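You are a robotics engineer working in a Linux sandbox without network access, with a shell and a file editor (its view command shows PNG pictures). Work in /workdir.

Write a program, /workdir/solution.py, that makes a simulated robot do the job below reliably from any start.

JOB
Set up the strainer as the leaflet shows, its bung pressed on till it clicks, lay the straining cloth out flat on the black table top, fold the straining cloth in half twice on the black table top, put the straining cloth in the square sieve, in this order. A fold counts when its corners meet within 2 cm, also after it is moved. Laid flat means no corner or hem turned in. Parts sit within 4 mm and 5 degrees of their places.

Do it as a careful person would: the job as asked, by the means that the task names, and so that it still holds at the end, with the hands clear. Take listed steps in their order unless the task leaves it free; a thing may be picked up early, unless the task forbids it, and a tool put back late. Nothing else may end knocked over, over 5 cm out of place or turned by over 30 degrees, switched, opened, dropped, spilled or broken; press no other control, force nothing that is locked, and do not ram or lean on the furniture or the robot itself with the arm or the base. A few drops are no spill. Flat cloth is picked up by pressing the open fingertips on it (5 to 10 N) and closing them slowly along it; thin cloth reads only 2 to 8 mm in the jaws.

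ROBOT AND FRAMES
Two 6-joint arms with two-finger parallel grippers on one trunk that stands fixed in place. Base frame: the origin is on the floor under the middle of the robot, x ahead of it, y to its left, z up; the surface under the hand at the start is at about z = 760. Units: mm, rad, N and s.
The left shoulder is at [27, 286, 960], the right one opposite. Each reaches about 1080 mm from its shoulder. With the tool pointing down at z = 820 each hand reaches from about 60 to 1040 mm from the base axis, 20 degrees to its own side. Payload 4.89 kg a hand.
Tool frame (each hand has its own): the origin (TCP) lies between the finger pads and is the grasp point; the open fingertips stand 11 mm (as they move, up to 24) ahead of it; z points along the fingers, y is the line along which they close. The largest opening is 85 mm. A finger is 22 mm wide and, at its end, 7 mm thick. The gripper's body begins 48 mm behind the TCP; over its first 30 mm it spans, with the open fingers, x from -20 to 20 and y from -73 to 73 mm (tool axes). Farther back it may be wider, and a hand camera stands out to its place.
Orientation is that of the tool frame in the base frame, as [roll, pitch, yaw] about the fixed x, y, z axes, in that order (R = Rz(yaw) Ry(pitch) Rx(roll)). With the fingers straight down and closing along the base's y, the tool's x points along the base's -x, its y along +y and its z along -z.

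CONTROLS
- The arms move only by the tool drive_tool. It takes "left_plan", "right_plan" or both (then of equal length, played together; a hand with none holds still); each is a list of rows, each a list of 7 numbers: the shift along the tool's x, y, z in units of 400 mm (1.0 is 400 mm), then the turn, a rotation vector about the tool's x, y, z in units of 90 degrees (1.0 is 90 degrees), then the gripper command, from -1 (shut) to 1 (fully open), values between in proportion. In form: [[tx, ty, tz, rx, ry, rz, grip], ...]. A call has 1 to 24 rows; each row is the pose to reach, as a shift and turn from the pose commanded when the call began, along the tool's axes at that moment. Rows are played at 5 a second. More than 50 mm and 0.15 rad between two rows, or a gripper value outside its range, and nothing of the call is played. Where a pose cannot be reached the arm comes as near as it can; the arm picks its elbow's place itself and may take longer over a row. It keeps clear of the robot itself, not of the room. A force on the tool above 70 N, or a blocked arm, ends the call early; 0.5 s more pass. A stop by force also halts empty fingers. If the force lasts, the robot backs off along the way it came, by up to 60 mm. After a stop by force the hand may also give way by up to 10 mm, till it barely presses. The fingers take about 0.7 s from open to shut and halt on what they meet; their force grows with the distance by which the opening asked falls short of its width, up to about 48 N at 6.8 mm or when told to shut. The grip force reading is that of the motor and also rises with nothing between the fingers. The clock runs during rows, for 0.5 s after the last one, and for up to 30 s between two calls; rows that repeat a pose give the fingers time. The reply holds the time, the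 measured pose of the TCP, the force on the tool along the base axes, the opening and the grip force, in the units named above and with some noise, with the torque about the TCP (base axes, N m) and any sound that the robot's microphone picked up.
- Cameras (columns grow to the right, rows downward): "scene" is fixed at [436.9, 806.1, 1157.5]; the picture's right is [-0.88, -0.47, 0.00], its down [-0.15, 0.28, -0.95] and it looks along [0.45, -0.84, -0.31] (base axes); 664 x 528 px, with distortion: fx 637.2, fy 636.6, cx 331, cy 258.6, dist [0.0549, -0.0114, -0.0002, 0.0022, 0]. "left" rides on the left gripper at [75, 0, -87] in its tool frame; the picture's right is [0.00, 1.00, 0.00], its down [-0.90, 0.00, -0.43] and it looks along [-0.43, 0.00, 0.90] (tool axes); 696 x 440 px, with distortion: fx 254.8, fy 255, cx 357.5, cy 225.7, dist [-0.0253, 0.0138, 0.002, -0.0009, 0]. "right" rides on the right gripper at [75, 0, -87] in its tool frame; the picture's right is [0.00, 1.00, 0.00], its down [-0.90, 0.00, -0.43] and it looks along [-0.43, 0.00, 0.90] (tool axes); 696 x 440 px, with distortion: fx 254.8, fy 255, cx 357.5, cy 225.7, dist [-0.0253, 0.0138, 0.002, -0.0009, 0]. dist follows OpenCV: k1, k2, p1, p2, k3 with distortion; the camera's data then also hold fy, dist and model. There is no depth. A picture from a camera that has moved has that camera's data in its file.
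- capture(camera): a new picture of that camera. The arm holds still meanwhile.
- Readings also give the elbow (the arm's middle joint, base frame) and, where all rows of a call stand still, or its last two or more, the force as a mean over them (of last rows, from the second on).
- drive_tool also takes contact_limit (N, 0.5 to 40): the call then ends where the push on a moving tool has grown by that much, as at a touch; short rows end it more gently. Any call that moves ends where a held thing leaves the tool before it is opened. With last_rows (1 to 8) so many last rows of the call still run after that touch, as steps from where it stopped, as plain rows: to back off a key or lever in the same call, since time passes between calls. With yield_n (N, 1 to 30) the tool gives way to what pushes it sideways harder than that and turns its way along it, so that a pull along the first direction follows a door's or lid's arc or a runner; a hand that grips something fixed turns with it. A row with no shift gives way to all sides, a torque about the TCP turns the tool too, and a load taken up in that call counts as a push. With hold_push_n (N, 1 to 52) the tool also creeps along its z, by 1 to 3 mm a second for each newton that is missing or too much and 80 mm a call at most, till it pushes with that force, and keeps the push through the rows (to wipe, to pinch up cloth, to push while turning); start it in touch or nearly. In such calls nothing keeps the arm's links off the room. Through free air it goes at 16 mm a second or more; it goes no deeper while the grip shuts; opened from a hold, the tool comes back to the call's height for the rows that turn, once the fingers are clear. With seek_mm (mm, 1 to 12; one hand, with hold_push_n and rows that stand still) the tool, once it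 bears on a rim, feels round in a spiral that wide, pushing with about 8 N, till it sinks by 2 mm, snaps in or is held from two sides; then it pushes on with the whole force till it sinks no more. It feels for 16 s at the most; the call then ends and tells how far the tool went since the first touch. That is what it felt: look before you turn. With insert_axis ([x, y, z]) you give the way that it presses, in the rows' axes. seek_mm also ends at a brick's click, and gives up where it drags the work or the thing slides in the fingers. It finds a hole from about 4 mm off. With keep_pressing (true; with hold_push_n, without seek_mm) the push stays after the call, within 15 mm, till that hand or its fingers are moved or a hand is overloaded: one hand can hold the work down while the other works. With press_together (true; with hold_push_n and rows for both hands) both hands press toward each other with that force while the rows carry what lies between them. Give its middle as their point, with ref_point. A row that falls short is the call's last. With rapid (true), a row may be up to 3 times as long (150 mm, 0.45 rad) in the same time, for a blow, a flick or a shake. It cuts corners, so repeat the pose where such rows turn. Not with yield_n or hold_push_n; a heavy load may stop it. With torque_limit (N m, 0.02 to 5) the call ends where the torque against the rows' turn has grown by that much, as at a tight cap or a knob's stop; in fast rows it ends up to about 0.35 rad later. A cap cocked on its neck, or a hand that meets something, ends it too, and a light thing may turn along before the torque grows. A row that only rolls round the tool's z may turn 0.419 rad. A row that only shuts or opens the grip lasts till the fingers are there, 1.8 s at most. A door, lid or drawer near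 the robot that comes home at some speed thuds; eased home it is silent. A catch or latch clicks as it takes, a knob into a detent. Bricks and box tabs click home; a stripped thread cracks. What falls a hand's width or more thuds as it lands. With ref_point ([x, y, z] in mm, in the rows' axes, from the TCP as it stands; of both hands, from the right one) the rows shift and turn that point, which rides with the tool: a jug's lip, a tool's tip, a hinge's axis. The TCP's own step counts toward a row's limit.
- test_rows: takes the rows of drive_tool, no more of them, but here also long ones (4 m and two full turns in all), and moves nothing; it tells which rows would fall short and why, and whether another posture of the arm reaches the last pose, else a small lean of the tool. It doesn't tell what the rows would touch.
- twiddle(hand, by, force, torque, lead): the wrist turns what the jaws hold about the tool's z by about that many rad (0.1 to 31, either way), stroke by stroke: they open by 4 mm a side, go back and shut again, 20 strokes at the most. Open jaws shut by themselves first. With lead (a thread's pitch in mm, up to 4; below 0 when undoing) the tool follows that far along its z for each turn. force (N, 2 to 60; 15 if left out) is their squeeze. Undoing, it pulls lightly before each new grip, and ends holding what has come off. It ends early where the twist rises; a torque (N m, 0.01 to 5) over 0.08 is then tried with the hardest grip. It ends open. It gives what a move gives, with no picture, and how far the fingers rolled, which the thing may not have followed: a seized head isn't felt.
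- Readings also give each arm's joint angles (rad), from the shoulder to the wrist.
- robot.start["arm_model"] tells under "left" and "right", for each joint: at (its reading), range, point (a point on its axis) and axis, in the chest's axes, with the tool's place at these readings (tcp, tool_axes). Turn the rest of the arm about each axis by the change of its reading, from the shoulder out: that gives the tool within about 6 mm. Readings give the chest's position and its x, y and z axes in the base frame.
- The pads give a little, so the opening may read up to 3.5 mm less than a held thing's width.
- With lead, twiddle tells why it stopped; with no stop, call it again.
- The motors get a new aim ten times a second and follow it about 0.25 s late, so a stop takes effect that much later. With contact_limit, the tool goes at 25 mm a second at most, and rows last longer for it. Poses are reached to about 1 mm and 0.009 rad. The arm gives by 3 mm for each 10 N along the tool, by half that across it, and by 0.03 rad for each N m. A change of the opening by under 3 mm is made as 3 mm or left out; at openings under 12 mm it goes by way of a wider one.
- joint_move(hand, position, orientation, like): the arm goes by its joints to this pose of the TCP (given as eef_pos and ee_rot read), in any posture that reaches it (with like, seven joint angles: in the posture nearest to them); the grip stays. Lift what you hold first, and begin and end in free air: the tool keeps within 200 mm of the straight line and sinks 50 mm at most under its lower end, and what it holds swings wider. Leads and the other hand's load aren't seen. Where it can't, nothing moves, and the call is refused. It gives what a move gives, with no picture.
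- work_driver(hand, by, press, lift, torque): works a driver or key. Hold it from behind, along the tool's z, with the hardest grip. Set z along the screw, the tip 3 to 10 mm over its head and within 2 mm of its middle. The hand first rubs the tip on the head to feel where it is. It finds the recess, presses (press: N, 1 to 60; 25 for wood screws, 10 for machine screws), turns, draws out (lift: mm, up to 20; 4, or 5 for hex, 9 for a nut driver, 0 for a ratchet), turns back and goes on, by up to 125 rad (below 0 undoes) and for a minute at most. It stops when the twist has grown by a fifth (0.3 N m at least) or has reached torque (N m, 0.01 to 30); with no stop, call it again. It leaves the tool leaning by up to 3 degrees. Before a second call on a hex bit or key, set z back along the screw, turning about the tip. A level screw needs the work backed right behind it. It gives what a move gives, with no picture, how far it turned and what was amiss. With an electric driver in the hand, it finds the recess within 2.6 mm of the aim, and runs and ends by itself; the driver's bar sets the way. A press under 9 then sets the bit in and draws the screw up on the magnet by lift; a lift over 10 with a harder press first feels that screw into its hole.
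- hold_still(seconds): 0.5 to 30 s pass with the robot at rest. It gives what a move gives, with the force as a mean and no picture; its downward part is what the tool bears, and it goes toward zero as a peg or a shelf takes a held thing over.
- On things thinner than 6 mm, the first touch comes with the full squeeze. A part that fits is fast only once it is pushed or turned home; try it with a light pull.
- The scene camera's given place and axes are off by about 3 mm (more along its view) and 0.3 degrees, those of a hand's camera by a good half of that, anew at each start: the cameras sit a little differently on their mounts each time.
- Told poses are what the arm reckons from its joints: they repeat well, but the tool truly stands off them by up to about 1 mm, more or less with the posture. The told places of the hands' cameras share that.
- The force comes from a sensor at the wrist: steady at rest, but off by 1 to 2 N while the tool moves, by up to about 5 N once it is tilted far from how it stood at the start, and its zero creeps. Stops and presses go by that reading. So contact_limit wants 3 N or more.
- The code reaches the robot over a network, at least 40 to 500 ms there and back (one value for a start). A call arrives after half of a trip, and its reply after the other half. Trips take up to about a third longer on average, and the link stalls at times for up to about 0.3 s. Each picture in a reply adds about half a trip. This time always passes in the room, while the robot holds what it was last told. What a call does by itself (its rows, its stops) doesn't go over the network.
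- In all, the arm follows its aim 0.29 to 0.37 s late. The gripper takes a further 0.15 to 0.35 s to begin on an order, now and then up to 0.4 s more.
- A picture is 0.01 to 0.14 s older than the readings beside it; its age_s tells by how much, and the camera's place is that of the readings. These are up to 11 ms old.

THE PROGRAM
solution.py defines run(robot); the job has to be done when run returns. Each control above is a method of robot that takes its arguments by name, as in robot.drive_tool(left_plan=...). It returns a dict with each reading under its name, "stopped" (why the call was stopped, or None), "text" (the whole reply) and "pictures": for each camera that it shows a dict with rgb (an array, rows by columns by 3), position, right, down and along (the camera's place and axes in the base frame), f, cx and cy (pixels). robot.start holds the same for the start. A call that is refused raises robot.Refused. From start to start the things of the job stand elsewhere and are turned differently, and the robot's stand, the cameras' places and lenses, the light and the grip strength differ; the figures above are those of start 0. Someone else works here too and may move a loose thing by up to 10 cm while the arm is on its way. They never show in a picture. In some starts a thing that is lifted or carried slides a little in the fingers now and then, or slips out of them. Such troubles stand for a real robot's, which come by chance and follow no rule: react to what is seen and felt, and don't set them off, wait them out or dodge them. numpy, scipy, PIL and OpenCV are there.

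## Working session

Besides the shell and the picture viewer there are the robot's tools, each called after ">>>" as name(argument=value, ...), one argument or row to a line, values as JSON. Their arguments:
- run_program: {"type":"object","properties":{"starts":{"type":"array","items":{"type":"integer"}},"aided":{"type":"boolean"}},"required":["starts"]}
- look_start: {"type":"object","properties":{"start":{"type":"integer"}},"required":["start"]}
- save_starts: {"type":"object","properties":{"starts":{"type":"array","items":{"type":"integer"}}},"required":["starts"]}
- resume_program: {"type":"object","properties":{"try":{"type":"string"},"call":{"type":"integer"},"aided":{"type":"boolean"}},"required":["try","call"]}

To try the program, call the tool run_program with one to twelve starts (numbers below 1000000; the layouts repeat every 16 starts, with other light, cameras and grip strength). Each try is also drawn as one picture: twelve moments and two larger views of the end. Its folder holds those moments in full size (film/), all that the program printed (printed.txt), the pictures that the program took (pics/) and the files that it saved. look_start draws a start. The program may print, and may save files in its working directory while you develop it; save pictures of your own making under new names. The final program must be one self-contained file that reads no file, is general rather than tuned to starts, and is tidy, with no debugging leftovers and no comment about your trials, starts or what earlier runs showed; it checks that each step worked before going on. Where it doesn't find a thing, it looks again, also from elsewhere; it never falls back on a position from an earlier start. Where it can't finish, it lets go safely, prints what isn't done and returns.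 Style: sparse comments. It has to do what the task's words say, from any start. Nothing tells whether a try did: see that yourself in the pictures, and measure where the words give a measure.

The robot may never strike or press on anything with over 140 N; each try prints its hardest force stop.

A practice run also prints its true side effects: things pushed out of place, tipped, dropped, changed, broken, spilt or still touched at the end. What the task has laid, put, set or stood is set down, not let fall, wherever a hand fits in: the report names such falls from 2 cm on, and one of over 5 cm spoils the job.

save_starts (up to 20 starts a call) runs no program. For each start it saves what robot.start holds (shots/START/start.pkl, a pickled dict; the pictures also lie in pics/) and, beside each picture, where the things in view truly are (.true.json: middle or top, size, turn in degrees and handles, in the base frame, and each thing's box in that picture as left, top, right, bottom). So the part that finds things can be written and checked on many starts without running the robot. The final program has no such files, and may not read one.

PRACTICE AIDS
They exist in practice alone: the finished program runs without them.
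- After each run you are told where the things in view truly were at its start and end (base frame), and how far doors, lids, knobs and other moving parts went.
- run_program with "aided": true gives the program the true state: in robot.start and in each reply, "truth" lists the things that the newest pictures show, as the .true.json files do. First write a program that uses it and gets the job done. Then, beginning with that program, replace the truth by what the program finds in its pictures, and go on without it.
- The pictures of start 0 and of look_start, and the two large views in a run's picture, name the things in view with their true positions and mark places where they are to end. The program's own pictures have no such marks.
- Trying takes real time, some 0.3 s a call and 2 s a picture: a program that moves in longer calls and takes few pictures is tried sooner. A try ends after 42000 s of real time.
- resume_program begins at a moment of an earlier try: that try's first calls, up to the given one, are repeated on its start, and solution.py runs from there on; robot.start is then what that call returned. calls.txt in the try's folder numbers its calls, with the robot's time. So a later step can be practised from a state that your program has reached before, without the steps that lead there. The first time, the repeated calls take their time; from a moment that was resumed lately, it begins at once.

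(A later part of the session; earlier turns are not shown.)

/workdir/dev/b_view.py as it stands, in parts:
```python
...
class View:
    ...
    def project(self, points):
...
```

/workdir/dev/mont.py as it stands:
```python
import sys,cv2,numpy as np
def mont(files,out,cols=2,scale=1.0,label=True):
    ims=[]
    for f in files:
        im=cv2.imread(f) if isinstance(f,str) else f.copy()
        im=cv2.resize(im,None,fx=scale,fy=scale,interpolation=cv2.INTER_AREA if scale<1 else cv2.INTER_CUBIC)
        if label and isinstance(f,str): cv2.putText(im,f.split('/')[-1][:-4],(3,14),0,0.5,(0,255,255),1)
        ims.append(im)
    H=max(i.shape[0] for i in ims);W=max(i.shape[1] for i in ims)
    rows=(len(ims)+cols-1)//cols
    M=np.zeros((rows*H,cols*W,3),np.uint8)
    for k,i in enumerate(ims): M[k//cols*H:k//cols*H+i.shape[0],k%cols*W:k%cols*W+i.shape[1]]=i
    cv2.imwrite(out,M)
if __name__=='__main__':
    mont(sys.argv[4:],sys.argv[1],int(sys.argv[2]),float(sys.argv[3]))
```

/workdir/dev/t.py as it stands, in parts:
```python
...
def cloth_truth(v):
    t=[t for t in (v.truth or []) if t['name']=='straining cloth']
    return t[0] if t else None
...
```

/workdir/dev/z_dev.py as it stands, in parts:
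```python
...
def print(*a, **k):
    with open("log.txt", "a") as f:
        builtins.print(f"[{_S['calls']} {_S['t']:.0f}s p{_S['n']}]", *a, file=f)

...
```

```bash
cd /workdir/dev; sed -n 381,720p f_strainer.py; cat z_dev.py m8.py m9.py m11.py st.py mk.sh lg
```

```text
        for place, hand, z in places:
            view = arms.inspect(hand, at(place, z), bearing(at(place, z) - arms.base[hand]) * (z < BAR_ON_RAILS), 340, 70)
            bars = [b for b in self.loose_bars(view, z, place) if not self.missed(b) and bar_clarity(view, b) > 0.25]
            if bars:
                return min(bars, key=lambda b: b[0] if z == BAR_ON_RAILS else norm(b[:2] - place[:2]))
        self.filled = self.seated_bars()
        if len(self.filled) == 3:
            return None
        bars = [(bar_clarity(v, b) - self.missed(b), b) for v in self.look_round()
                for z in (TABLE + 12, TABLE + 50) for b in self.loose_bars(v, z)]
        return max(bars, key=lambda b: b[0])[1] if bars else None

    def missed(self, bar):
        return sum(norm(bar[:2] - miss[:2]) < 25 for miss in self.misses)

    def measure_bar(self, hand, near):
        """A bar's pose, seen from its side and from above, and whether it lies flat. Other bars go on the map."""
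        arms = self.arms
        radial = bearing(near[:3] - arms.base[hand])
        across = radial + wrap(near[3] + np.pi / 2 - radial, np.pi)
        levels = (near[2], TABLE + 8, TABLE + 38, TABLE + 66)
        views = [arms.inspect(hand, near[:3], across, 215, 100)]
        found = next((bars for bars in (self.loose_bars(views[0], z, near) for z in levels) if bars), None)
        if found is None:
            self.misses.append(near)
            raise Mishap("the bar isn't where it was")
        first, *others = sorted(found, key=lambda b: norm(b[:2] - near[:2]))
        across = radial + wrap(first[3] + np.pi / 2 - radial, np.pi)
        views.append(arms.inspect(hand, first[:3], across, 190, 0))

        def starts():
            yield first
            for z in levels:
                for second in self.loose_bars(views[1], z, first):
                    if abs(wrap(second[3] - first[3], np.pi)) < 0.4 and norm(second[:2] - first[:2]) < 70:
                        yield from (bar_from_ends(views, [first, second]) + [0, 0, 0, 0, k] for k in (0, 0.12, -0.12))

        pose, share = first, 0.0
        for start in starts():
            fit = fit_outline(views, [whiteness(v) for v in views], bar_outline, start, [20, 20, 15, 0.2, 0.2], 3, (12, 6, 3, 2))
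            if fit[2] > share and TABLE < fit[0][2] < TABLE + 100:
                pose, _, share = fit
            if share > 0.88:
                break
        print("bar", pose, share)
        if share < 0.45 or share < 0.8 and bar_clarity(views[0], pose) < 0.15:
            self.misses.append(near)
            raise Mishap("the bar can't be made out")
        if hand == "right" and share > 0.9 and not arms.mount[hand].any() and abs(pose[2] - BAR_ON_RAILS) < 8:
            pose = self.calibrate_on_bar(views, pose, across)
        self.note_bars(others, pose)
        return pose, share > 0.88 and abs(pose[4]) < 0.05

    def note_bars(self, seen, replaced=None):
        """Puts loose bars on the map, in place of those that were noted near a pose."""
        self.strays = [b for b in self.strays if replaced is None or norm(b[:2] - replaced[:2]) > 130] + list(seen)
        taken = [self.table.grid.polygon(square(b, b[3], BAR_LENGTH, BAR_WIDTH)) for b in self.strays]
        height = max([b[2] - TABLE + BAR_HEIGHT / 2 for b in self.strays], default=0.0)
        self.table.things["bars"] = np.any(taken + [np.zeros_like(self.table.top)], axis=0), height

    def calibrate_on_bar(self, views, pose, across):
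        """A bar on its rails lies at a known height, which tells how the right camera sits on its hand."""
        radial = bearing(pose[:3] - self.arms.base["right"])
        views = views + [self.arms.inspect("right", pose[:3], across + 1.5 * np.sign(radial - across + 1e-6), 240, 60)]
        start = np.r_[pose[:2], BAR_ON_RAILS, pose[3], 0]
        fitted, mount, share = fit_outline(views, [whiteness(v) for v in views], bar_outline, start,
                                           [20, 20, 0.3, 0.2, 0.002], 3, (9, 4, 2.5, 2), np.zeros(6))
        print("calibrated", fitted, mount * [1, 1, 1, 1000, 1000, 1000], share)
        if share < 0.85:
            return pose
        self.arms.mount["right"] = mount
        return fitted

    def bar_grips(self, pose):
        """Tool poses on a bar: best a little off its middle, so that the camera sees the nearer head."""
        for flip in (0, np.pi):
            frame = bar_frame(pose) @ turn(UP * flip)
            for lean, roll in ((0, 0), (0.15, 0), (0, 0.35), (0, -0.35)):
                R = frame @ down(0, lean, roll)
                z = tip_length(BAR_WIDTH) * np.cos(lean) + 11 * np.sin(lean) - BAR_HEIGHT / 2 + 1.2 + 14 * abs(roll)
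                for x in (30, 55, 85):
                    p = pose[:3] + frame @ [-x - z * np.tan(lean), -z * np.tan(roll), z]
                    yield p, R, -0.06 * x - 4 * lean - 15 * abs(roll), down(0, lean).T, x < 60 and roll == 0

    def take_bar(self, hand, pose, flat):
        """The held bar's middle and axes in the tool's frame, and whether that grip will do for the notches."""
        grip = (self.best_pose(hand, self.bar_grips(pose), 28, ("board", "pan"))
                or self.best_pose(hand, self.bar_grips(pose), 20, ("board", "pan", "bars")))
        if grip is None:
            self.misses.append(pose)
            raise Mishap("no way to reach the bar")
        p, R, frame, neat = grip
        if flat:
            self.grasp(hand, p, R, 28, 0, (7, 13), lambda view: self.bar_fit(view, pose)[1] > 0.5)
        else:
            self.grasp(hand, p + R[:, 2] * 3, R, 32, 0, (7, 17))
        centre = self.arms.rot(hand).T @ (pose[:3] - self.arms.pos(hand)) * [1, 0, 1]
        self.arms.load[hand] = centre + box_corners(np.linspace(-121, 121, 13), (-10, 10), (-6, 5)) @ frame.T
        self.arms.move(hand, self.arms.pos(hand) + UP * 30, step=15.0)
        return centre, frame, neat and flat

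    def bar_fit(self, view, pose):
        """Fits a bar that lies under the camera, starting from where its near head shows."""
        axis = bar_frame(pose)[:, 0] * np.sign(bar_frame(pose)[:, 0] @ view.tool[:, 0])
        xs = BAR_LENGTH / 2 + np.arange(-26, 26.0)
        line = pose[:3] + np.outer(xs, axis) + UP * BAR_HEIGHT / 2
        level = np.log(view.sample(whiteness(view), line) + 20)
        fall = (level[:-3] - level[3:]) * view.sees(line)[3:]
        if fall.max() < 0.15:
            return pose, 0.0
        start = np.r_[pose[:3] + axis * (xs[np.argmax(fall)] + 1.5 - BAR_LENGTH / 2), pose[3:]]
        pose, _, share = fit_outline([view], [whiteness(view)], bar_outline, start, [4, 4, 3, 0.02, 0.05], 3, (12, 6, 3, 2))
        return pose, share

    def bar_in_hand(self, view, centre, frame):
        """The held bar's middle and axes in the tool's frame, as the picture shows them."""
        p, R = self.arms.pos("left"), self.arms.rot("left")
        axis = R @ frame[:, 0]
        start = np.r_[p + R @ centre, bearing(axis), -np.arcsin(axis[2])]
        pose, share = self.bar_fit(view, start)
        print("in hand", R.T @ (pose[:3] - p) - centre, np.degrees(pose[3:] - start[3:]), share)
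        if share < 0.55:
            raise Mishap("the bar has slid in the fingers")
        return R.T @ (pose[:3] - p), R.T @ bar_frame(pose)

    def insert_bar(self, notch, centre, frame):
        """Slides the bar sideways on the rim under a light push till it sinks into its notches."""
        arms = self.arms

        def tool_pose(flip):
            target = turn(UP * (self.pan[2] + flip))
            R = target @ frame.T
            return self.seat(notch) - R @ centre, R, target

        def ease(flip):
            p, R, _ = tool_pose(flip)
            slack = min(arms.slack("left", p, R), arms.slack("left", p + UP * 130, R))
            return min(slack, 40) - 4 * abs(wrap(heading_of(R) - heading_of(arms.rot("left"))))

        flip, rim = max((0, np.pi), key=ease), PAN_HEIGHT - NOTCH_FLOOR
        p, R, _ = tool_pose(flip)
        arms.travel("left", p + UP * 110, R, step=36.0)
        for along, sweep in ((0, 0), (0, 1.6), (0, -2.6), (1.5, 2.6), (-1.5, -2.6), (0, 4)):
            view = arms.look("left")
            self.recheck_pan(view)
            centre, frame = self.bar_in_hand(view, centre, frame)
            p, R, axes = tool_pose(flip)
            if sweep:
                arms.move("left", p + axes @ [along, 0, rim + 3], R, step=10.0)
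                aside = sweep * np.interp(np.arange(24), [0, 3, 8, 18, 23], [0, 0.1, 1, -1, 0])
                arms.play({"left": [(p + axes @ [along, y, rim + 3], R, 0.0) for y in aside]},
                          hold_push_n=3, insert_axis=(R.T @ -UP).tolist())
                print("insert", along, sweep, axes.T @ (arms.pos("left") - p), arms.force("left"), arms.torque("left"))
                if arms.pos("left")[2] < p[2] + rim - 2:
                    arms.move("left", at(arms.pos("left"), p[2] - 4), step=3.0, contact_limit=7)
                print("  down", axes.T @ (arms.pos("left") - p), arms.force("left"), arms.torque("left"))
                if arms.pos("left")[2] < p[2] + 5:
                    return self.let_go("left", 22, 50)
            arms.move("left", p + UP * (rim + 14), R, step=25.0)
        raise Mishap("the bar doesn't go into its notches")

    def seated_bars(self):
        """Which notches hold a bar, going by two pictures of the pan."""
        radial = bearing(self.pan_point() - self.arms.base["left"])
        across = radial + wrap(self.pan[2] + np.pi / 2 - radial, np.pi)
        views = [self.arms.inspect("left", self.pan_point(z=PAN_HEIGHT), across, 260, ahead) for ahead in (100, 10)]
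        self.recheck_pan(views[1])
        seated = set()
        for notch in range(3):
            start = np.r_[self.seat(notch), self.pan[2], 0]
            pose, _, share = fit_outline(views, [whiteness(v) for v in views], bar_outline, start,
                                         [3, 3, 5, 0.02, 0.05], 3, (4, 2.5, 2))
            print("seated?", notch, pose - start, share)
            if share > 0.55 and norm(pose[:3] - start[:3]) < 4.5 and abs(pose[4]) < 0.03:
                seated.add(notch)
        return seated

    def fit_bars_step(self):
        arms = self.arms
        if len(self.filled) == 3:
            self.filled = self.seated_bars()
            return len(self.filled) == 3
        near, self.sighting = self.find_bar() if self.sighting is None else self.sighting, None
        if near is None:
            return False
        hand = self.nearer_hand(near, 800)
        self.lead = near
        centre, frame, neat = self.take_bar(hand, *self.measure_bar(hand, near))
        if hand == "left" and neat:
            notch = min(set(range(3)) - self.filled)
            self.insert_bar(notch, centre, frame)
            self.filled.add(notch)
            self.lead = None
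            return False
        side = np.sign(wrap(bearing(arms.rot(hand) @ frame[:, 0])))
        spot, yaw = self.free_spot(np.array([BAR_LENGTH, 70]), side * np.radians([90, 70, 110, 45, 20]))
        # Let go aslant, a bar that may be on its side comes to lie flat.
        R = turn(UP * yaw) @ turn([0 if neat else -0.7 * side, 0, 0]) @ frame.T
        self.set_down(hand, at(spot, TABLE + (BAR_HEIGHT / 2 if neat else 16)) - R @ centre, R, 28 if neat else 19)
        self.sighting = np.r_[spot, TABLE + BAR_HEIGHT / 2, yaw, 0]
        self.note_bars([self.sighting])
        return False

    # ------------------------------------------------------------ sieve

    def measure_sieve(self, hand, near):
        arms = self.arms
        radial = bearing(near[:3] - arms.base[hand])
        views = [arms.inspect(hand, near[:3], radial, 300, 90)]
        found = search_sieve(views, self.table.grid)
        if found is None:
            raise Mishap("the sieve isn't where it was")
        if norm(found[:2] - near[:2]) > 25:
            near = found
        views.append(arms.inspect(hand, near[:3], radial + 0.8, 240, 10))
        pose, _, share = fit_outline(views, [greenness(v) for v in views], sieve_outline, near,
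                                     [20, 20, 15, 0.2, 0.1, 0.1], 2, (16, 8, 4, 2.5))
        print("sieve", pose, share)
        if share < 0.6:
            raise Mishap("the sieve can't be made out")
        self.mark_sieve(pose)
        return pose

    def sieve_grips(self, pose):
        """Tool poses on the middle of each wall, with the sieve's axes seen from that wall."""
        for wall in range(4):
            frame = sieve_frame(pose) @ turn(UP * wall * np.pi / 2)
            for heading in (np.pi / 2, -np.pi / 2):
                p = pose[:3] + frame @ [SIEVE_SIDE / 2 - SIEVE_WALL / 2, 0, tip_length(0) - SIEVE_BITE]
                yield p, frame @ down(heading), frame

    def take_sieve(self, hand, pose):
        """Grips the wall from which the sieve can be brought to its next place."""
        options = []
        self.relay = self.free_spot(np.full(2, SIEVE_SIDE + 10), np.radians([0, 15, -15, 30, -30, 45]), ("sieve",))
        for p, R, frame in self.sieve_grips(pose):
            held = R.T @ (pose[:3] - p), R.T @ frame
            ahead = self.sieve_target(hand, *held)
            if ahead is not None:
                swing = abs(wrap(heading_of(R) - heading_of(ahead[1])))
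                options.append((p, R, ahead[2] - 0.15 * swing + (p[2] - pose[2]) / 20, held))
        grip = self.best_pose(hand, options, 30, ("sieve", "board", "pan", "walls"))
        if grip is None:
            return None
        p, R, (centre, frame) = grip

        def still_there(view):
            now, _, share = fit_outline([view], [greenness(view)], sieve_outline, pose, [3, 3, 3, 0.02, 0.02, 0.02], 2, (9, 4, 2.5))
            print("still", now - pose, share)
            return share > 0.7

        self.grasp(hand, p, R, 30, 0, (0.4, 8), still_there)
        centre = centre + R.T @ (p - self.arms.pos(hand)) * [1, 0, 1]
        edge = np.linspace(-105, 105, 8)
        self.arms.load[hand] = centre + box_corners(edge, edge, (-SIEVE_HEIGHT - 6, 0)) @ frame.T
        del self.table.things["sieve"]
        self.arms.move(hand, self.arms.pos(hand) + UP * 35, step=12.0)
        return centre, frame

    def sieve_target(self, hand, centre, frame):
        """The best tool pose, and its merit, for setting the sieve down: in the pan, or where the left hand gets at it."""
        arms = self.arms
        if hand == "left":
            place, yaw = self.pan_point(z=NOTCH_FLOOR + BAR_HEIGHT + SIEVE_HEIGHT), self.pan[2]
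        else:
            place, yaw = at(self.relay[0], TABLE + SIEVE_HEIGHT), self.relay[1]
        heights, points = self.table.heights(("pan", "walls", "sieve", "cloth"), 12), gripper_points(30)
        options = []
        for k in range(4):
            R = turn(UP * (yaw + k * np.pi / 2)) @ frame.T
            p = place - R @ centre
            slack = min(arms.slack(hand, p, R), arms.slack(hand, p + UP * 110, R))
            if slack > 0 and arms.clearance(p, R, points, heights) > 0:
                options.append((p, R, min(slack, 60) / 60 - norm((p - arms.base[hand])[:2]) / 1000))
        return max(options, key=lambda o: o[2]) if options else None

    def insert_sieve(self, centre, frame):
        """Lowers the sieve where it goes deepest: it may have sagged in the fingers."""
        arms = self.arms
        p, R, _ = self.sieve_target("left", centre, frame)
        arms.travel("left", p + UP * 60 + unit(at(R @ centre, 0)) * 36, R, step=30.0)
        view = arms.look("left")
        view.clear[morph(view.tint(1) > 0.09, cv2.MORPH_DILATE, 6)] = 0
        self.recheck_pan(view)
        p, R, _ = self.sieve_target("left", centre, frame)
        above = PAN_HEIGHT - NOTCH_FLOOR - BAR_HEIGHT + 22

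        def lower(nudge):
            q = p + R @ [*nudge, 0]
            arms.move_all({"left": [(at(arms.pos("left"), max(arms.pos("left")[2], p[2] + above)),), (q + UP * above, R)]}, 20.0)
            arms.move("left", q - UP * 4, R, step=3.0, contact_limit=5)
            print("insert", nudge, arms.pos("left") - q, arms.force("left"), arms.torque("left"))
            return arms.pos("left")[2] - p[2]

        stops = {}
        for nudge in ((0, 0), (4, 0), (-4, 0), (0, 4), (0, -4)):
            stops[nudge] = lower(nudge)
            if stops[nudge] < 4:
                break
        else:
            lower(min(stops, key=lambda nudge: stops[nudge] + 0.5 * norm(nudge)))
        self.let_go("left", 18, 50)

    def fit_sieve_step(self):
        if self.sighting is None:
            self.sighting = search_sieve(self.look_round(), self.table.grid)
            if self.sighting is None:
                return False
        near, self.sighting = self.sighting, None
        hand = self.nearer_hand(near, 800)
        pose = self.measure_sieve(hand, near)
        place = self.pan_point(z=NOTCH_FLOOR + BAR_HEIGHT + SIEVE_HEIGHT)
        print("sieve off", pose[:3] - place, np.degrees(wrap(pose[3] - self.pan[2], np.pi / 2)))
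        if norm(pose[:2] - place[:2]) < 3.0 and abs(pose[2] - place[2]) < 3.5 and norm(pose[4:6]) < 0.025:
            self.sieve = pose
            return True
        held = self.take_sieve(hand, pose)
        if held is None:
            raise Mishap("no way to reach the sieve")
        if hand == "left":
            self.insert_sieve(*held)
            self.sighting = np.r_[place, self.pan[2], 0, 0]
        else:
            p, R, _ = self.sieve_target(hand, *held)
            self.set_down(hand, p, R, 30)
            self.sighting = np.r_[p + R @ held[0], self.relay[1], 0, 0]
        self.mark_sieve(self.sighting)
        return False

    def set_up(self):
        views = self.survey()
        self.calibrate_on_pan()
        self.sighting = search_bung(views, self.table.grid)
        self.persist("the bung", self.fit_bung_step, 8)
        self.persist("the bars", self.fit_bars_step, 20)
        self.table.things.pop("bars", None)
        self.sighting = search_sieve(views, self.table.grid)
        self.persist("the sieve", self.fit_sieve_step, 10)



import pickle, builtins, traceback, time, os, re
np.set_printoptions(precision=2, suppress=True, linewidth=200, legacy="1.25")
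_S = {"t": 0.0, "n": 0, "meta": [], "calls": 0}
_m = re.search(r"start(\d+)", os.getcwd())
START = int(_m.group(1)) if _m else -1

def print(*a, **k):
    with open("log.txt", "a") as f:
        builtins.print(f"[{_S['calls']} {_S['t']:.0f}s p{_S['n']}]", *a, file=f)

class Spy:
    def __init__(self, robot):
        self._r, self.start, self.Refused = robot, robot.start, robot.Refused
        self.truth = robot.start.get("truth")
        if "arm_model" not in self.start or "left_eef_pos" not in self.start:
            self.start = dict(self.hold_still(seconds=0.5))
            self.start["arm_model"] = {"left": {"point": [[60, 420, 0]]}, "right": {"point": [[60, -420, 0]]}}
    def __getattr__(self, name):
        f = getattr(self._r, name)
        def call(**k):
            r = f(**k)
            _S["calls"] += 1
            _S["t"] = r.get("time", _S["t"])
            if name == "capture":
                self.truth = r.get("truth"); self.pic = r["pictures"][k["camera"]]
            extra = [l for l in r["text"].split("\n") if not l.startswith(("left_", "right_", "chest", "time", "taken")) and "as much as was" not in l and "joints allow" not in l and "every row" not in l]
            if extra: print("   >>", " | ".join(extra)[:130 if name == "test_rows" else 300])
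            return r
        return call

_look = Arms.look
def _look2(self, camera):
    v = _look(self, camera)
    _S["n"] += 1
    pic = {k: x for k, x in self.robot.pic.items() if k != "rgb"}
    _S["meta"].append(dict(pic=pic, cam=camera, opening=self.width(camera) if camera in HANDS else None, mount=self.mount.get(camera),
                           truth=self.robot.truth, call=_S["calls"], tag=_S.pop("tag", None), now={k: x for k, x in self.now.items() if k not in ("pictures", "text", "truth", "arm_model")}))
    pickle.dump(_S["meta"], open("meta.pkl", "wb"))
    v.truth = self.robot.truth
    for t in v.truth or []:
        if t["name"] == "straining cloth" and _S.get("cloth"):
            K = np.array(t["own_corners"])
            print("   truth", K.astype(int).tolist(), t["top_z"], t["lies_open"], np.linalg.norm(K - np.roll(K, -1, 0), axis=1).astype(int))
    return v
Arms.look = _look2

def peek(job, tag=None):
    _S["tag"] = tag
    v = job.arms.look("scene")
    t = [t for t in v.truth or [] if t["name"] == "straining cloth"]
    return np.array(t[0]["own_corners"]) if t else None

_recover = Bench.recover
def _recover2(self):
    _S["mishaps"] = _S.get("mishaps", 0) + 1
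    if _S["mishaps"] > _S.get("cap", 7): raise GiveUp("dev cap")
    _recover(self)
Bench.recover = _recover2

def run(robot):
    try:
        main(Spy(robot))
    except BaseException:
        print(traceback.format_exc())
        builtins.print(traceback.format_exc().splitlines()[-1])


def main(robot):
    job = Job(robot)
    job.set_up()
    _S["cloth"] = True; _S["rounds"] = 11; _S["mishaps"] = 0
    pickle.dump(dict(table=job.table.__dict__ | {"grid": None}, pan=job.pan, sieve=job.sieve, mount=job.arms.mount), open("state.pkl", "wb"))
    job.do_cloth()

def main(robot):
    job = resumed(robot)
    _S["rounds"] = 2; _S["cap"] = 1
    job.do_cloth()

def main(robot):
    job = resumed(robot); a = job.arms
    a.asked = {h: 0.0 for h in HANDS}
    grips = {h: (at(a.tip(h) - (a.tip("left") + a.tip("right")) / 2, 0) * 0.985, a.rot(h)) for h in HANDS}
    edge = job.table.grid.xy[job.table.top][:, 0].min() - 4
    print("edge", edge)
    def ways(pts, way):
        out = {h: [] for h in HANDS}
        for h, (o, R) in grips.items():
            for x, z, lean in pts:
                T = turn(np.cross(UP, way) * lean) @ R
                out[h].append((on_tips(np.array([x, 30, TABLE + z]) + o, T), T, 0.0))
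        return out
    def go(pts, way, step=20.0): a.move_all(ways(pts, way), step)
    def report(tag):
        print(tag); peek(job, tag)
    B, F = toward(np.pi), toward(0)
    def tuck(way):
        s = way[0]; e = 500 + s * 130
        go([(e - s * 200, 310, 0), (e - s * 300, 240, 0), (e - s * 200, 170, 0), (e, 20, 0)], way)
        a.rest(3); report("tucked")
    def plain():
        go([(500, 200, 0), (740, 315, 0.45)], B); report("hang")
        go([(620, 252, 0.45), (390, 26, 0), (360, 10, 0)], B, 14.0); report("plain")
    def fling(rows, name):
        go([(450, 200, 0), (520, 320, 0.3)], B); a.rest(1); report("hang")
        a.play(ways(rows, B), rapid=True); report(name + " landed")
        go([(350, 15, 0)], B, 14.0); report(name)
    tuck(B); plain()
    tuck(B); fling([(660, 320, 0.3), (660, 320, 0.3), (560, 240, 0.3), (460, 140, 0.2), (410, 60, 0.1), (410, 60, 0.1)], "fling1")
    tuck(B); fling([(660, 320, 0.3), (560, 240, 0.3), (460, 140, 0.2), (410, 60, 0.1), (410, 60, 0.1)], "fling2")
    for lean in (0.0, 0.3, 0.5):
        print("reach", lean, [a.reaches(ways([(x, 320, lean), (x, 220, lean)], F)) for x in (edge + 30, edge, edge - 30, edge - 60)])
    go([(500, 315, 0)], F)
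    tuck(F)
    go([(520, 200, 0), (400, 320, 0.5), (edge - 45, 320, 0.5)], F); report("hang")
    go([(edge - 45, 215, 0.5)], F); report("low")
    go([(edge + 150, 90, 0.5), (edge + 290, 40, 0.2), (edge + 350, 15, 0)], F, 14.0); report("edge")
import sys,base64,zlib,os
exec(open('/workdir/dev/t.py').read())
d='/workdir/runs/'+sys.argv[1]
if os.path.exists(d+'/state.pkl'): st=pickle.load(open(d+'/state.pkl','rb'))
else:
    r=Run(d);t=table_of(r);b=Bench.__new__(Bench);b.table=t
    tr={x['name']:x for m in r.meta for x in (m['truth'] or []) if 'centre' in x}
    yaw=lambda x:np.radians([v for k,v in x.items() if 'turn' in k or 'yaw' in k][0])
    pan=np.r_[tr['straining pan']['centre'][:2],yaw(tr['straining pan'])];b.set_pan(pan)
    b.note_loose_things([r[n] for n in range(1,5)])
    sv=np.r_[tr['square sieve']['centre'][:2],844.5,pan[2],0,0]
    st=dict(table=t.__dict__|{'grid':None},pan=pan,sieve=sv,mount={m['cam']:m['mount'] for m in r.meta})
st['table']['leaflet']=st['table']['leaflet'].round()
open('/workdir/dev/stdata.py','w').write('''
def resumed(robot):
    import zlib, base64
    st = pickle.loads(zlib.decompress(base64.b64decode(%r)))
    job = Job(robot)
    job.table.__dict__.update(st["table"] | {"grid": job.table.grid})
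    job.pan, job.sieve, job.arms.mount = st["pan"], st["sieve"], st["mount"]
    job.table.mark("sieve", square(job.sieve, job.sieve[3], SIEVE_SIDE), job.sieve[2] - TABLE + 2)
    pickle.dump(st, open("state.pkl", "wb"))
    _S["cloth"] = True
    return job
''' % base64.b64encode(zlib.compress(pickle.dumps(st))))
#!/bin/bash
cd /workdir; cat dev/[a-y]_*.py dev/z_dev.py $(for m in "$@"; do echo dev/$m.py; done) > solution.py; python3 -m py_compile solution.py && date
#!/bin/bash
# lg run starts... : cloth part of the logs
r=$1; shift
for s in "$@"; do echo == $s; grep -v "would fall\|stops so far\|^ \|Traceback\|^$" /workdir/runs/${r}_start$s/log.txt | awk '/quad/{f=1} f' | grep -v "truth\|corners\|>> " | sed -e 's/quad \[\[.*\]\] /Q /' -e 's/ [0-9]*s p/ p/' -e "s/[(),']//g" | cut -c1-${W:-150}; done
```

```bash
cd /workdir; ls runs | tr '\n' ' '; echo; for r in 025 026 027 028; do echo == $r; grep -v ">>" runs/${r}_start17/log.txt | tail -12 | cut -c1-220; done; cat dev/t.py
```

```text
002_start0 003_start1 004_start1 005_start1 006_start1 007_start1 008_start16 008_start18 008_start19 008_start21 008_start23 008_start24 008_start26 008_start31 009_start0 009_start1 010_start0 010_start1 011_start1 011_start17 011_start33 011_start49 011_start65 011_start81 012_start17 013_start17 014_start17 015_start17 016_start17 017_start17 018_start17 019_start17 020_start17 021_start17 022_start17 023_start17 024_start17 025_start17 026_start17 027_start17 028_start17 029_start17 030_start17 031_start0 031_start14 031_start15 031_start2 031_start3 031_start8 032_start0 032_start14 032_start15 032_start2 032_start5 032_start8 033_start10 033_start4 033_start6 033_start7 033_start8 033_start9 034_start17 035_start17 036_start17 037_start1 038_start9 039_start9 040_start9 041_start1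 041_start11 041_start12 041_start13 041_start3 041_start5 042_start9 043_start10 043_start12 043_start13 043_start14 043_start3 043_start9 044_start17 044_start19 044_start21 044_start27 044_start28 044_start30 045_start0 045_start10 045_start12 045_start14 045_start3 045_start9 
== 025
[0 0s p0] == start
[1 0s p1]    truth [[399, 229, 767], [394, 214, 785], [400, 233, 762], [392, 228, 770]] 787.0 0.26 [23 30 12  7]
[6 441s p1] pinch right [534.4  90.6 784.7] 3.1 8.7 [-0.6 -1.2  7.5]
[8 447s p1] == mid
[9 447s p2]    truth [[396, 271, 893], [366, 263, 911], [404, 258, 864], [389, 265, 874]] 1060.0 0.11 [35 60 19 21]
[10 452s p2] == laid
[11 452s p3]    truth [[639, -204, 875], [606, -215, 895], [649, -217, 845], [632, -215, 855]] 1041.0 0.12 [40 65 19 23]
[13 460s p3] == laid
[14 460s p4]    truth [[698, -272, 778], [684, -302, 786], [688, -267, 776], [683, -281, 784]] 817.0 0.2 [34 36 16 18]
[18 470s p4] == fold2
[19 470s p5]    truth [[697, -272, 778], [685, -301, 785], [686, -269, 775], [684, -282, 784]] 811.0 0.22 [32 33 15 17]
[19 470s p5] GAPS [[11, -3, 3], [-1, -32, 10], [-2, -13, 9]]
== 026
[0 0s p0] == start
[1 0s p1]    truth [[399, 229, 767], [394, 214, 785], [400, 233, 762], [392, 228, 770]] 787.0 0.26 [23 30 12  7]
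[6 422s p1] pinch right [470.5  76.6 786.7] 1.7 49.0 [-0.2  0.   6.4]
[8 428s p1] == mid
[9 428s p2]    truth [[462, 246, 762], [414, 225, 882], [439, 142, 811], [499, 214, 769]] 993.0 0.12 [130 112 102  49]
[10 433s p2] == laid
[11 433s p3]    truth [[720, -127, 774], [695, -247, 861], [740, -225, 798], [716, -134, 771]] 974.0 0.16 [150  80  97   8]
[12 439s p3] == laid
[13 439s p4]    truth [[746, -162, 773], [688, -318, 791], [737, -252, 775], [741, -158, 780]] 819.0 0.26 [167  83  94   9]
[17 450s p4] == fold2
[18 450s p5]    truth [[746, -162, 773], [685, -312, 789], [734, -249, 775], [741, -158, 780]] 820.0 0.26 [162  81  91   9]
[18 450s p5] GAPS [[12, 87, -2], [-49, -63, 14], [7, 91, 5]]
== 027
[16 437s p3] == s
[17 437s p4]    truth [[398, 256, 766], [391, 247, 782], [402, 257, 761], [393, 256, 767]] 782.0 0.26 [19 25 10  5]
[18 439s p4] == fold2
[19 439s p5]    truth [[398, 256, 766], [391, 247, 782], [402, 257, 761], [393, 256, 767]] 782.0 0.26 [19 25 10  5]
[23 453s p5] pinch right [534.8  90.1 784.6] 1.7 49.0 [-2.3  0.4  8. ]
[25 459s p5] == mid
[26 459s p6]    truth [[403, 249, 851], [386, 266, 861], [412, 240, 828], [400, 250, 844]] 1042.0 0.11 [26 49 22  7]
[29 473s p6] == laid
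[30 473s p7]    truth [[688, -244, 804], [683, -257, 807], [680, -246, 796], [679, -251, 803]] 807.0 0.24 [14 15  8 11]
[34 483s p7] == fold2
[35 483s p8]    truth [[687, -245, 800], [682, -256, 801], [680, -246, 792], [678, -250, 798]] 801.0 0.25 [12 13  7 10]
[35 483s p8] GAPS [[7, 1, 8], [2, -10, 9], [-2, -4, 6]]
== 028
[19 443s p3] == s
[20 443s p4]    truth [[390, 292, 765], [386, 280, 780], [394, 294, 761], [384, 291, 765]] 782.0 0.25 [19 24 11  6]
[21 445s p4] == fold2
[22 445s p5]    truth [[390, 292, 765], [386, 280, 780], [394, 294, 761], [384, 291, 765]] 782.0 0.25 [19 24 11  6]
[26 460s p5] pinch right [408.5 270.  786.6] 3.6 48.7 [0.2 0.6 6.4]
[28 466s p5] == mid
[29 466s p6]    truth [[489, 182, 1061], [492, 179, 1064], [495, 179, 1046], [494, 178, 1058]] 1070.0 0.13 [ 5 18 12  7]
[33 481s p6] == laid
[34 481s p7]    truth [[679, -274, 813], [682, -276, 816], [685, -275, 798], [685, -277, 810]] 823.0 0.17 [ 4 18 12  7]
[38 491s p7] == fold2
[39 491s p8]    truth [[676, -263, 798], [676, -269, 800], [682, -266, 785], [682, -266, 797]] 812.0 0.19 [ 6 16 12  6]
[39 491s p8] GAPS [[-6, 3, 13], [-6, -3, 15], [0, 0, 12]]
import sys,glob,json,pickle,time
sys.path.insert(0,'/workdir/dev')
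for _f in sorted(glob.glob('/workdir/dev/[a-y]_*.py')): exec(compile(open(_f).read(),_f,'exec'))
from mont import mont
_S={}
np.set_printoptions(precision=2,suppress=True,linewidth=200)
def load(f,mount=None,opening=85):
    d=pickle.load(open(f,'rb'))
    pic,r=d[0],d[1]
    if len(d)>2:
        opening=d[2]
        if mount is None: mount=d[3]
    v=View(pic,None if pic['rgb'].shape[0]==528 else opening,mount);v.reply=r
    return v
def things(r,name): return [t for t in r['truth'] if t['name']==name and 'centre' in t]
def bgr(v): return v.rgb[...,::-1].copy()
def dots(im,px,col=(0,0,255),r=1):
    for p in np.atleast_2d(px):
        if np.isfinite(p).all(): cv2.circle(im,(int(p[0]*16),int(p[1]*16)),r*16,col,-1,cv2.LINE_AA,4)
    return im
class Run:
    def __init__(s,d):
        s.d=d if '/' in d else glob.glob(f'/workdir/runs/{d}')[0]
        s.meta=pickle.load(open(s.d+'/meta.pkl','rb'));s.files=sorted(glob.glob(s.d+'/pics/*.png'),key=lambda f:int(f.split('/')[-1].split('_')[0]))[-len(s.meta):]
    def __len__(s): return len(s.meta)
    def __getitem__(s,n):
        n=n-1 if n>0 else n
        m=s.meta[n];pic=dict(m['pic']);pic['rgb']=cv2.imread(s.files[n])[...,::-1]
        v=View(pic,m['opening'],m['mount']);v.meta=m;v.truth=m['truth'];return v
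    def show(s,ns,out='/workdir/tmp/a.png',cols=3,scale=.7):
        ims=[]
        for n in ns:
            im=cv2.imread(s.files[n-1 if n>0 else n]);cv2.putText(im,f'p{n}',(5,22),0,.8,(0,255,255),2);ims.append(im)
        mont(ims,out,cols,scale)
def topview(v,c,half=230,step=1.6,z=762):
    g=Grid((c[0]-half,c[1]-half),(c[0]+half,c[1]+half),step)
    im=np.ascontiguousarray(v.sample(v.rgb,g.plane(z))[::-1,::-1,::-1])
    to=lambda xy:(np.array(g.shape)-1-g.cell(xy))[...,::-1]
    return im,to
def sheet(pattern,tags,out='/workdir/tmp/a.png',cols=6,half=230,step=1.8,centre=None):
    ims=[]
    runs=sorted(glob.glob('/workdir/runs/'+pattern),key=lambda d:(d.split('/')[-1][:3],int(d.split('start')[-1])))
    for tag in tags:
        for d in runs:
            r=Run(d)
            for n,m in enumerate(r.meta):
                if m.get('tag')==tag:
                    v=r[n+1];t=[t for t in (v.truth or []) if t['name']=='straining cloth']
                    if m['cam']=='scene':
                        c=v.project(np.array(t[0]['centre'])).astype(int);s=int(half/step)
                        im=cv2.getRectSubPix(bgr(v),(2*s,2*s),(float(c[0]),float(c[1])))
                    else:
                        im,to=topview(v,t[0]['centre'] if t else centre,half,step)
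                        for i,k in enumerate(t[0]['own_corners'] if t else []):
                            p=to(v.on_plane(v.project(np.array(k)),762));dots(im,p,(0,0,255),2);cv2.putText(im,str(i),(int(p[0])+3,int(p[1])-3),0,.45,(255,0,0),1)
                    cv2.putText(im,f"{d.split('start')[-1]} {tag} p{n+1}",(3,14),0,.45,(0,255,255),1);ims.append(im)
    mont(ims,out,cols,1)
def table_of(r):
    views=[r[n] for n in range(1,5)]
    b=Bench.__new__(Bench);b.table=Table();t=b.table
    pan=search_pan(views);t.find_top(views);t.find_board(views);t.find_leaflet(views);b.set_pan(pan);t.trim_top()
    return t
def cloth_truth(v):
    t=[t for t in (v.truth or []) if t['name']=='straining cloth']
    return t[0] if t else None
def story(d,out='/workdir/tmp/a.png',cols=6,step=2.2,first=1,half=250,ret=False):
    r=Run(d);ims=[];last=None
    for n,m in enumerate(r.meta):
        if n+1<first or not m.get('tag'): continue
        v=r[n+1];t=cloth_truth(v)
        if t is None: continue
        im,to=topview(v,t['centre'],half,step)
        for i,k in enumerate(t['own_corners']):
            p=to(v.on_plane(v.project(np.array(k)),762));dots(im,p,(0,0,255),2);cv2.putText(im,str(i),(int(p[0])+3,int(p[1])-3),0,.45,(255,0,0),1)
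        cv2.putText(im,f"{d.split('start')[-1]} {m['tag']} p{n+1} {t['lies_open']}",(3,14),0,.45,(0,255,255),1);ims.append(im)
    if ret: return ims
    mont(ims,out,cols,1)
def stories(run,starts,cols=9,step=2.6,half=220,out='/workdir/tmp/a.png'):
    ims=[]
    for s in starts:
        r=Run(f'{run}_start{s}');a=[];last=None
        for n,m in enumerate(r.meta):
            if m.get('tag') not in ('see','sieve'): continue
            v=r[n+1];t=cloth_truth(v)
            if t is None: continue
            K=np.array(t['own_corners'])
            if last is not None and np.abs(K-last).max()<4: continue
            last=K
            im,to=topview(v,t['centre'],half,step)
            for i,k in enumerate(K):
                p=to(v.on_plane(v.project(k),762));dots(im,p,(0,0,255),2);cv2.putText(im,str(i),(int(p[0])+3,int(p[1])-3),0,.4,(255,0,0),1)
            cv2.putText(im,f"{s} p{n+2} {t['lies_open']}",(3,12),0,.4,(0,255,255),1);a.append(im)
        if a: ims+=a+[np.zeros_like(a[0])]*((-len(a))%cols)
    mont(ims,out,cols,1)
```

```bash
cd /workdir; ls runs/028_start17 runs/028_start17/pics runs/045_start3/film; dev/py <<'E'
r=Run('028_start17'); print([(i+1,m['cam'],m.get('tag')) for i,m in enumerate(r.meta)])
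ims=[]
for n in (5,6,7,8):
    v=r[n];t=cloth_truth(v);c=v.project(np.array(t['centre']))
    im=cv2.getRectSubPix(bgr(v),(300,300),(float(c[0]),float(c[1])));ims.append(im)
mont(ims,'/workdir/tmp/a.png',4,1.2)
E
```

```text
runs/028_start17:
calls.txt
film
film.png
log.txt
meta.pkl
pics
printed.txt
solution.py

runs/028_start17/pics:
219_left.json
219_left.png
220_scene.json
220_scene.png
227_scene.json
227_scene.png
233_scene.json
233_scene.png
239_scene.json
239_scene.png
241_right.json
241_right.png
248_scene.json
248_scene.png
253_scene.json
253_scene.png
258_right.json
258_right.png

runs/045_start3/film:
00_0s.png
01_34s.png
02_70s.png
03_96s.png
04_123s.png
05_157s.png
06_226s.png
07_288s.png
08_355s.png
09_418s.png
10_582s.png
11_613s.png
[(1, 'scene', 'start'), (2, 'scene', 's'), (3, 'scene', 's'), (4, 'scene', 's'), (5, 'right', 'fold2'), (6, 'scene', 'mid'), (7, 'scene', 'laid'), (8, 'right', 'fold2')]
```

View /workdir/tmp/a.png

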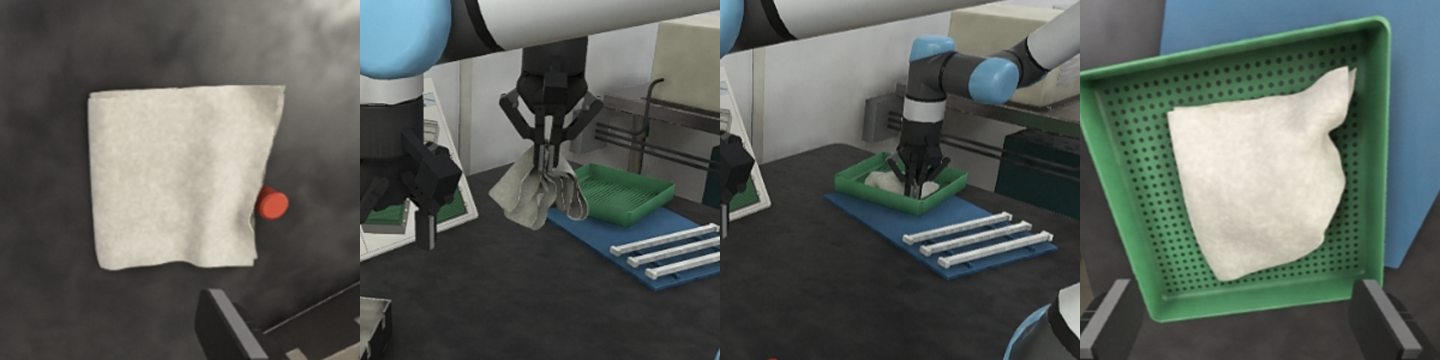

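```bash
cd /workdir; for r in 043_start9 043_start10 045_start3; do echo == $r; grep -n "ACT fold 1" runs/$r/log.txt | tail -1; awk '/ACT fold 1/{f=1} f' runs/$r/log.txt | grep -v ">>" | cut -c1-200 | head -24; done
```

```text
== 043_start9
79:[242 459s p62] ACT fold 1
[242 459s p62] ACT fold 1
[248 483s p62] pinched [('right', 1.9), ('left', 1.9)]
[250 489s p62] span 274.8341762103917
[251 489s p63]    truth [[555, -96, 799], [561, -97, 797], [571, 215, 800], [556, 214, 799]] 955.0 0.07 [  6 312  15 310]
[259 504s p64]    truth [[591, -96, 761], [594, -98, 763], [594, 218, 768], [593, 214, 761]] 770.0 0.51 [  4 316   8 310]
[260 504s p65]    truth [[591, -96, 761], [594, -98, 763], [594, 218, 768], [593, 214, 761]] 770.0 0.51 [  4 316   8 310]
[260 504s p65] quad [[434.0, -99.0], [594.0, -102.0], [595.0, 219.0], [434.0, 219.0]] [160. 321. 160. 318.] [1. 4. 1. 1.] 3.1 0.518 0.0
[260 504s p65] ACT fold 2
[271 512s p65] the cloth: the right hand can't get there
[277 522s p66]    truth [[591, -96, 761], [594, -98, 763], [594, 218, 768], [593, 214, 761]] 770.0 0.51 [  4 316   8 310]
[278 522s p67]    truth [[591, -96, 761], [594, -98, 763], [594, 218, 768], [593, 214, 761]] 770.0 0.51 [  4 316   8 310]
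[278 522s p67] quad [[434.0, -99.0], [594.0, -102.0], [596.0, 220.0], [435.0, 220.0]] [160. 322. 161. 319.] [1. 4. 2. 2.] 3.5 0.517 0.0
[278 522s p67] ACT fold 2
[286 544s p67] pinched [('right', 4.7), ('left', 4.0)]
[288 550s p67] span 114.86065133921177
[289 550s p68]    truth [[545, -10, 787], [538, -17, 793], [570, -16, 793], [559, -7, 789]] 949.0 0.07 [11 32 14 14]
[296 564s p68] the cloth: the right hand can't get there
[302 570s p69]    truth [[601, -14, 761], [591, -18, 761], [599, -18, 770], [601, -10, 763]] 779.0 0.27 [10 12 10  4]
[303 570s p70]    truth [[601, -14, 761], [591, -18, 761], [599, -18, 770], [601, -10, 763]] 779.0 0.27 [10 12 10  4]
[303 570s p70] quad [[442.0, -21.0], [602.0, -22.0], [599.0, 141.0], [439.0, 139.0]] [160. 163. 160. 160.] [3. 5. 4. 3.] 4.2 0.267 0.0
[303 570s p70] ACT transfer
[309 583s p70] the cloth: stopped in row 7 (left hand): the held thing left the tool; the commanded pose is now the measured one
[313 593s p70] while setting the cloth down: the cloth isn't in the fingers
[319 602s p71]    truth [[601, -14, 761], [591, -18, 761], [599, -18, 771], [601, -10, 763]] 779.0 0.27 [10 12 11  4]
== 043_start10
161:[276 586s p66] ACT fold 1
[276 586s p66] ACT fold 1
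[282 624s p66] pinched [('right', 2.4), ('left', 1.5)]
[284 629s p66] span 273.6583409016119
[285 629s p67]    truth [[554, 186, 797], [551, -127, 797], [559, -132, 796], [563, 181, 800]] 953.0 0.07 [313   9 313  10]
[293 645s p68]    truth [[592, 189, 761], [594, -127, 763], [595, -132, 765], [593, 183, 765]] 773.0 0.5 [316   5 315   7]
[294 645s p69]    truth [[592, 189, 761], [594, -127, 763], [595, -132, 765], [593, 183, 765]] 773.0 0.5 [316   5 315   7]
[294 645s p69] quad [[437.0, -130.0], [598.0, -132.0], [595.0, 191.0], [440.0, 186.0]] [161. 323. 155. 316.] [2. 1. 4. 3.] 3.4 0.517 0.0
[294 645s p69] ACT fold 2
[301 652s p69] the cloth: the right hand can't get there
[307 662s p70]    truth [[592, 189, 761], [594, -127, 763], [595, -132, 765], [593, 183, 765]] 773.0 0.5 [316   5 315   7]
[308 662s p71]    truth [[592, 189, 761], [594, -127, 763], [595, -132, 765], [593, 183, 765]] 773.0 0.5 [316   5 315   7]
[308 662s p71] quad [[436.0, -130.0], [598.0, -132.0], [596.0, 191.0], [442.0, 187.0]] [161. 323. 154. 318.] [2. 2. 4. 2.] 3.3 0.517 0.0
[308 662s p71] ACT fold 2
[315 691s p71] pinched [('right', 3.6), ('left', 2.4)]
[317 698s p71] span 107.64707965750496
[318 698s p72]    truth [[554, -16, 790], [549, -12, 791], [540, -18, 794], [564, -15, 796]] 949.0 0.06 [ 6 11 24 11]
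[325 711s p72] the cloth: the left hand can't get there
[329 716s p72] Traceback (most recent call last):
  File "solution.py", line 2212, in run
    main(Spy(robot))
    ~~~~^^^^^^^^^^^^
  File "solution.py", line 2223, in main
    job.do_cloth()
    ~~~~~~~~~~~~^^
== 045_start3
74:[238 438s p62] ACT fold 1
[238 438s p62] ACT fold 1
[244 466s p62] pinched [('right', 2.1), ('left', 1.8)]
[246 472s p62] span 269.8054654140768
[247 472s p63]    truth [[560, 208, 796], [567, -94, 798], [569, -97, 797], [560, 214, 796]] 954.0 0.05 [302   3 311   6]
[255 487s p64]    truth [[597, 212, 763], [596, -101, 765], [598, -97, 765], [597, 216, 764]] 770.0 0.51 [313   4 313   4]
[256 487s p65]    truth [[597, 212, 763], [596, -101, 765], [598, -97, 765], [597, 216, 764]] 770.0 0.51 [313   4 313   4]
[256 487s p65] quad [[441.0, -102.0], [599.0, -102.0], [598.0, 217.0], [439.0, 215.0]] [158. 319. 160. 316.] [2. 1. 1. 2.] 1.9 0.517 0.0
[256 487s p65] ACT fold 2
[263 515s p65] pinched [('right', 3.1), ('left', 3.8)]
[265 522s p65] span 109.44256316884652
[266 522s p66]    truth [[573, -19, 795], [549, -18, 796], [556, -29, 809], [574, -21, 796]] 951.0 0.06 [24 18 23  2]
[274 537s p67]    truth [[599, -19, 764], [599, -16, 761], [580, -31, 761], [596, -21, 764]] 778.0 0.28 [ 4 24 19  3]
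[275 537s p68]    truth [[599, -19, 764], [599, -16, 761], [580, -31, 761], [596, -21, 764]] 778.0 0.28 [ 4 24 19  3]
[275 537s p68] quad [[440.0, -18.0], [601.0, -25.0], [606.0, 136.0], [443.0, 138.0]] [161. 160. 164. 156.] [2. 5. 2. 2.] 7.3 0.268 0.0
[275 537s p68] ACT transfer
[282 583s p68] pinched [('left', 2.1)]
[284 587s p69]    truth [[610, -21, 825], [596, -34, 822], [585, -15, 829], [602, -4, 839]] 1017.0 0.09 [19 23 22 23]
[286 592s p70]    truth [[684, 198, 908], [668, 212, 903], [685, 228, 910], [698, 207, 925]] 1102.0 0.09 [21 24 28 23]
[293 612s p71]    truth [[734, 223, 829], [727, 233, 814], [738, 264, 813], [753, 219, 836]] 846.0 0.24 [19 32 52 20]
[293 612s p71] in sieve [162.75 156.03] 0.9175509025435155 0.0 (array([5.45, 0.96, 2.27, 6.23]), 13.647737158492895)
[293 612s p71] done: the cloth
```

```bash
cd /workdir; dev/py <<'E'
ims=[]
for d in ('043_start9','043_start10','045_start3'):
    r=Run(d);ns=[i+1 for i,m in enumerate(r.meta) if m.get('tag') in('see','hang')]
    last=[n for n in ns if (cloth_truth(r[n]) or {'lies_open':1})['lies_open']<0.56][-4:]
    for n in last:
        v=r[n];t=cloth_truth(v);c=v.project(np.array(t['centre']))
        s=260 if v.meta['cam']=='scene' else 220
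        im=cv2.resize(cv2.getRectSubPix(bgr(v),(s,s),(float(c[0]),float(c[1]))),(340,340));cv2.putText(im,f"{d} p{n} {t['lies_open']}",(3,14),0,.5,(0,255,255),1);ims.append(im)
mont(ims,'/workdir/tmp/a.png',4,1)
E
```

```text
(no output)
```

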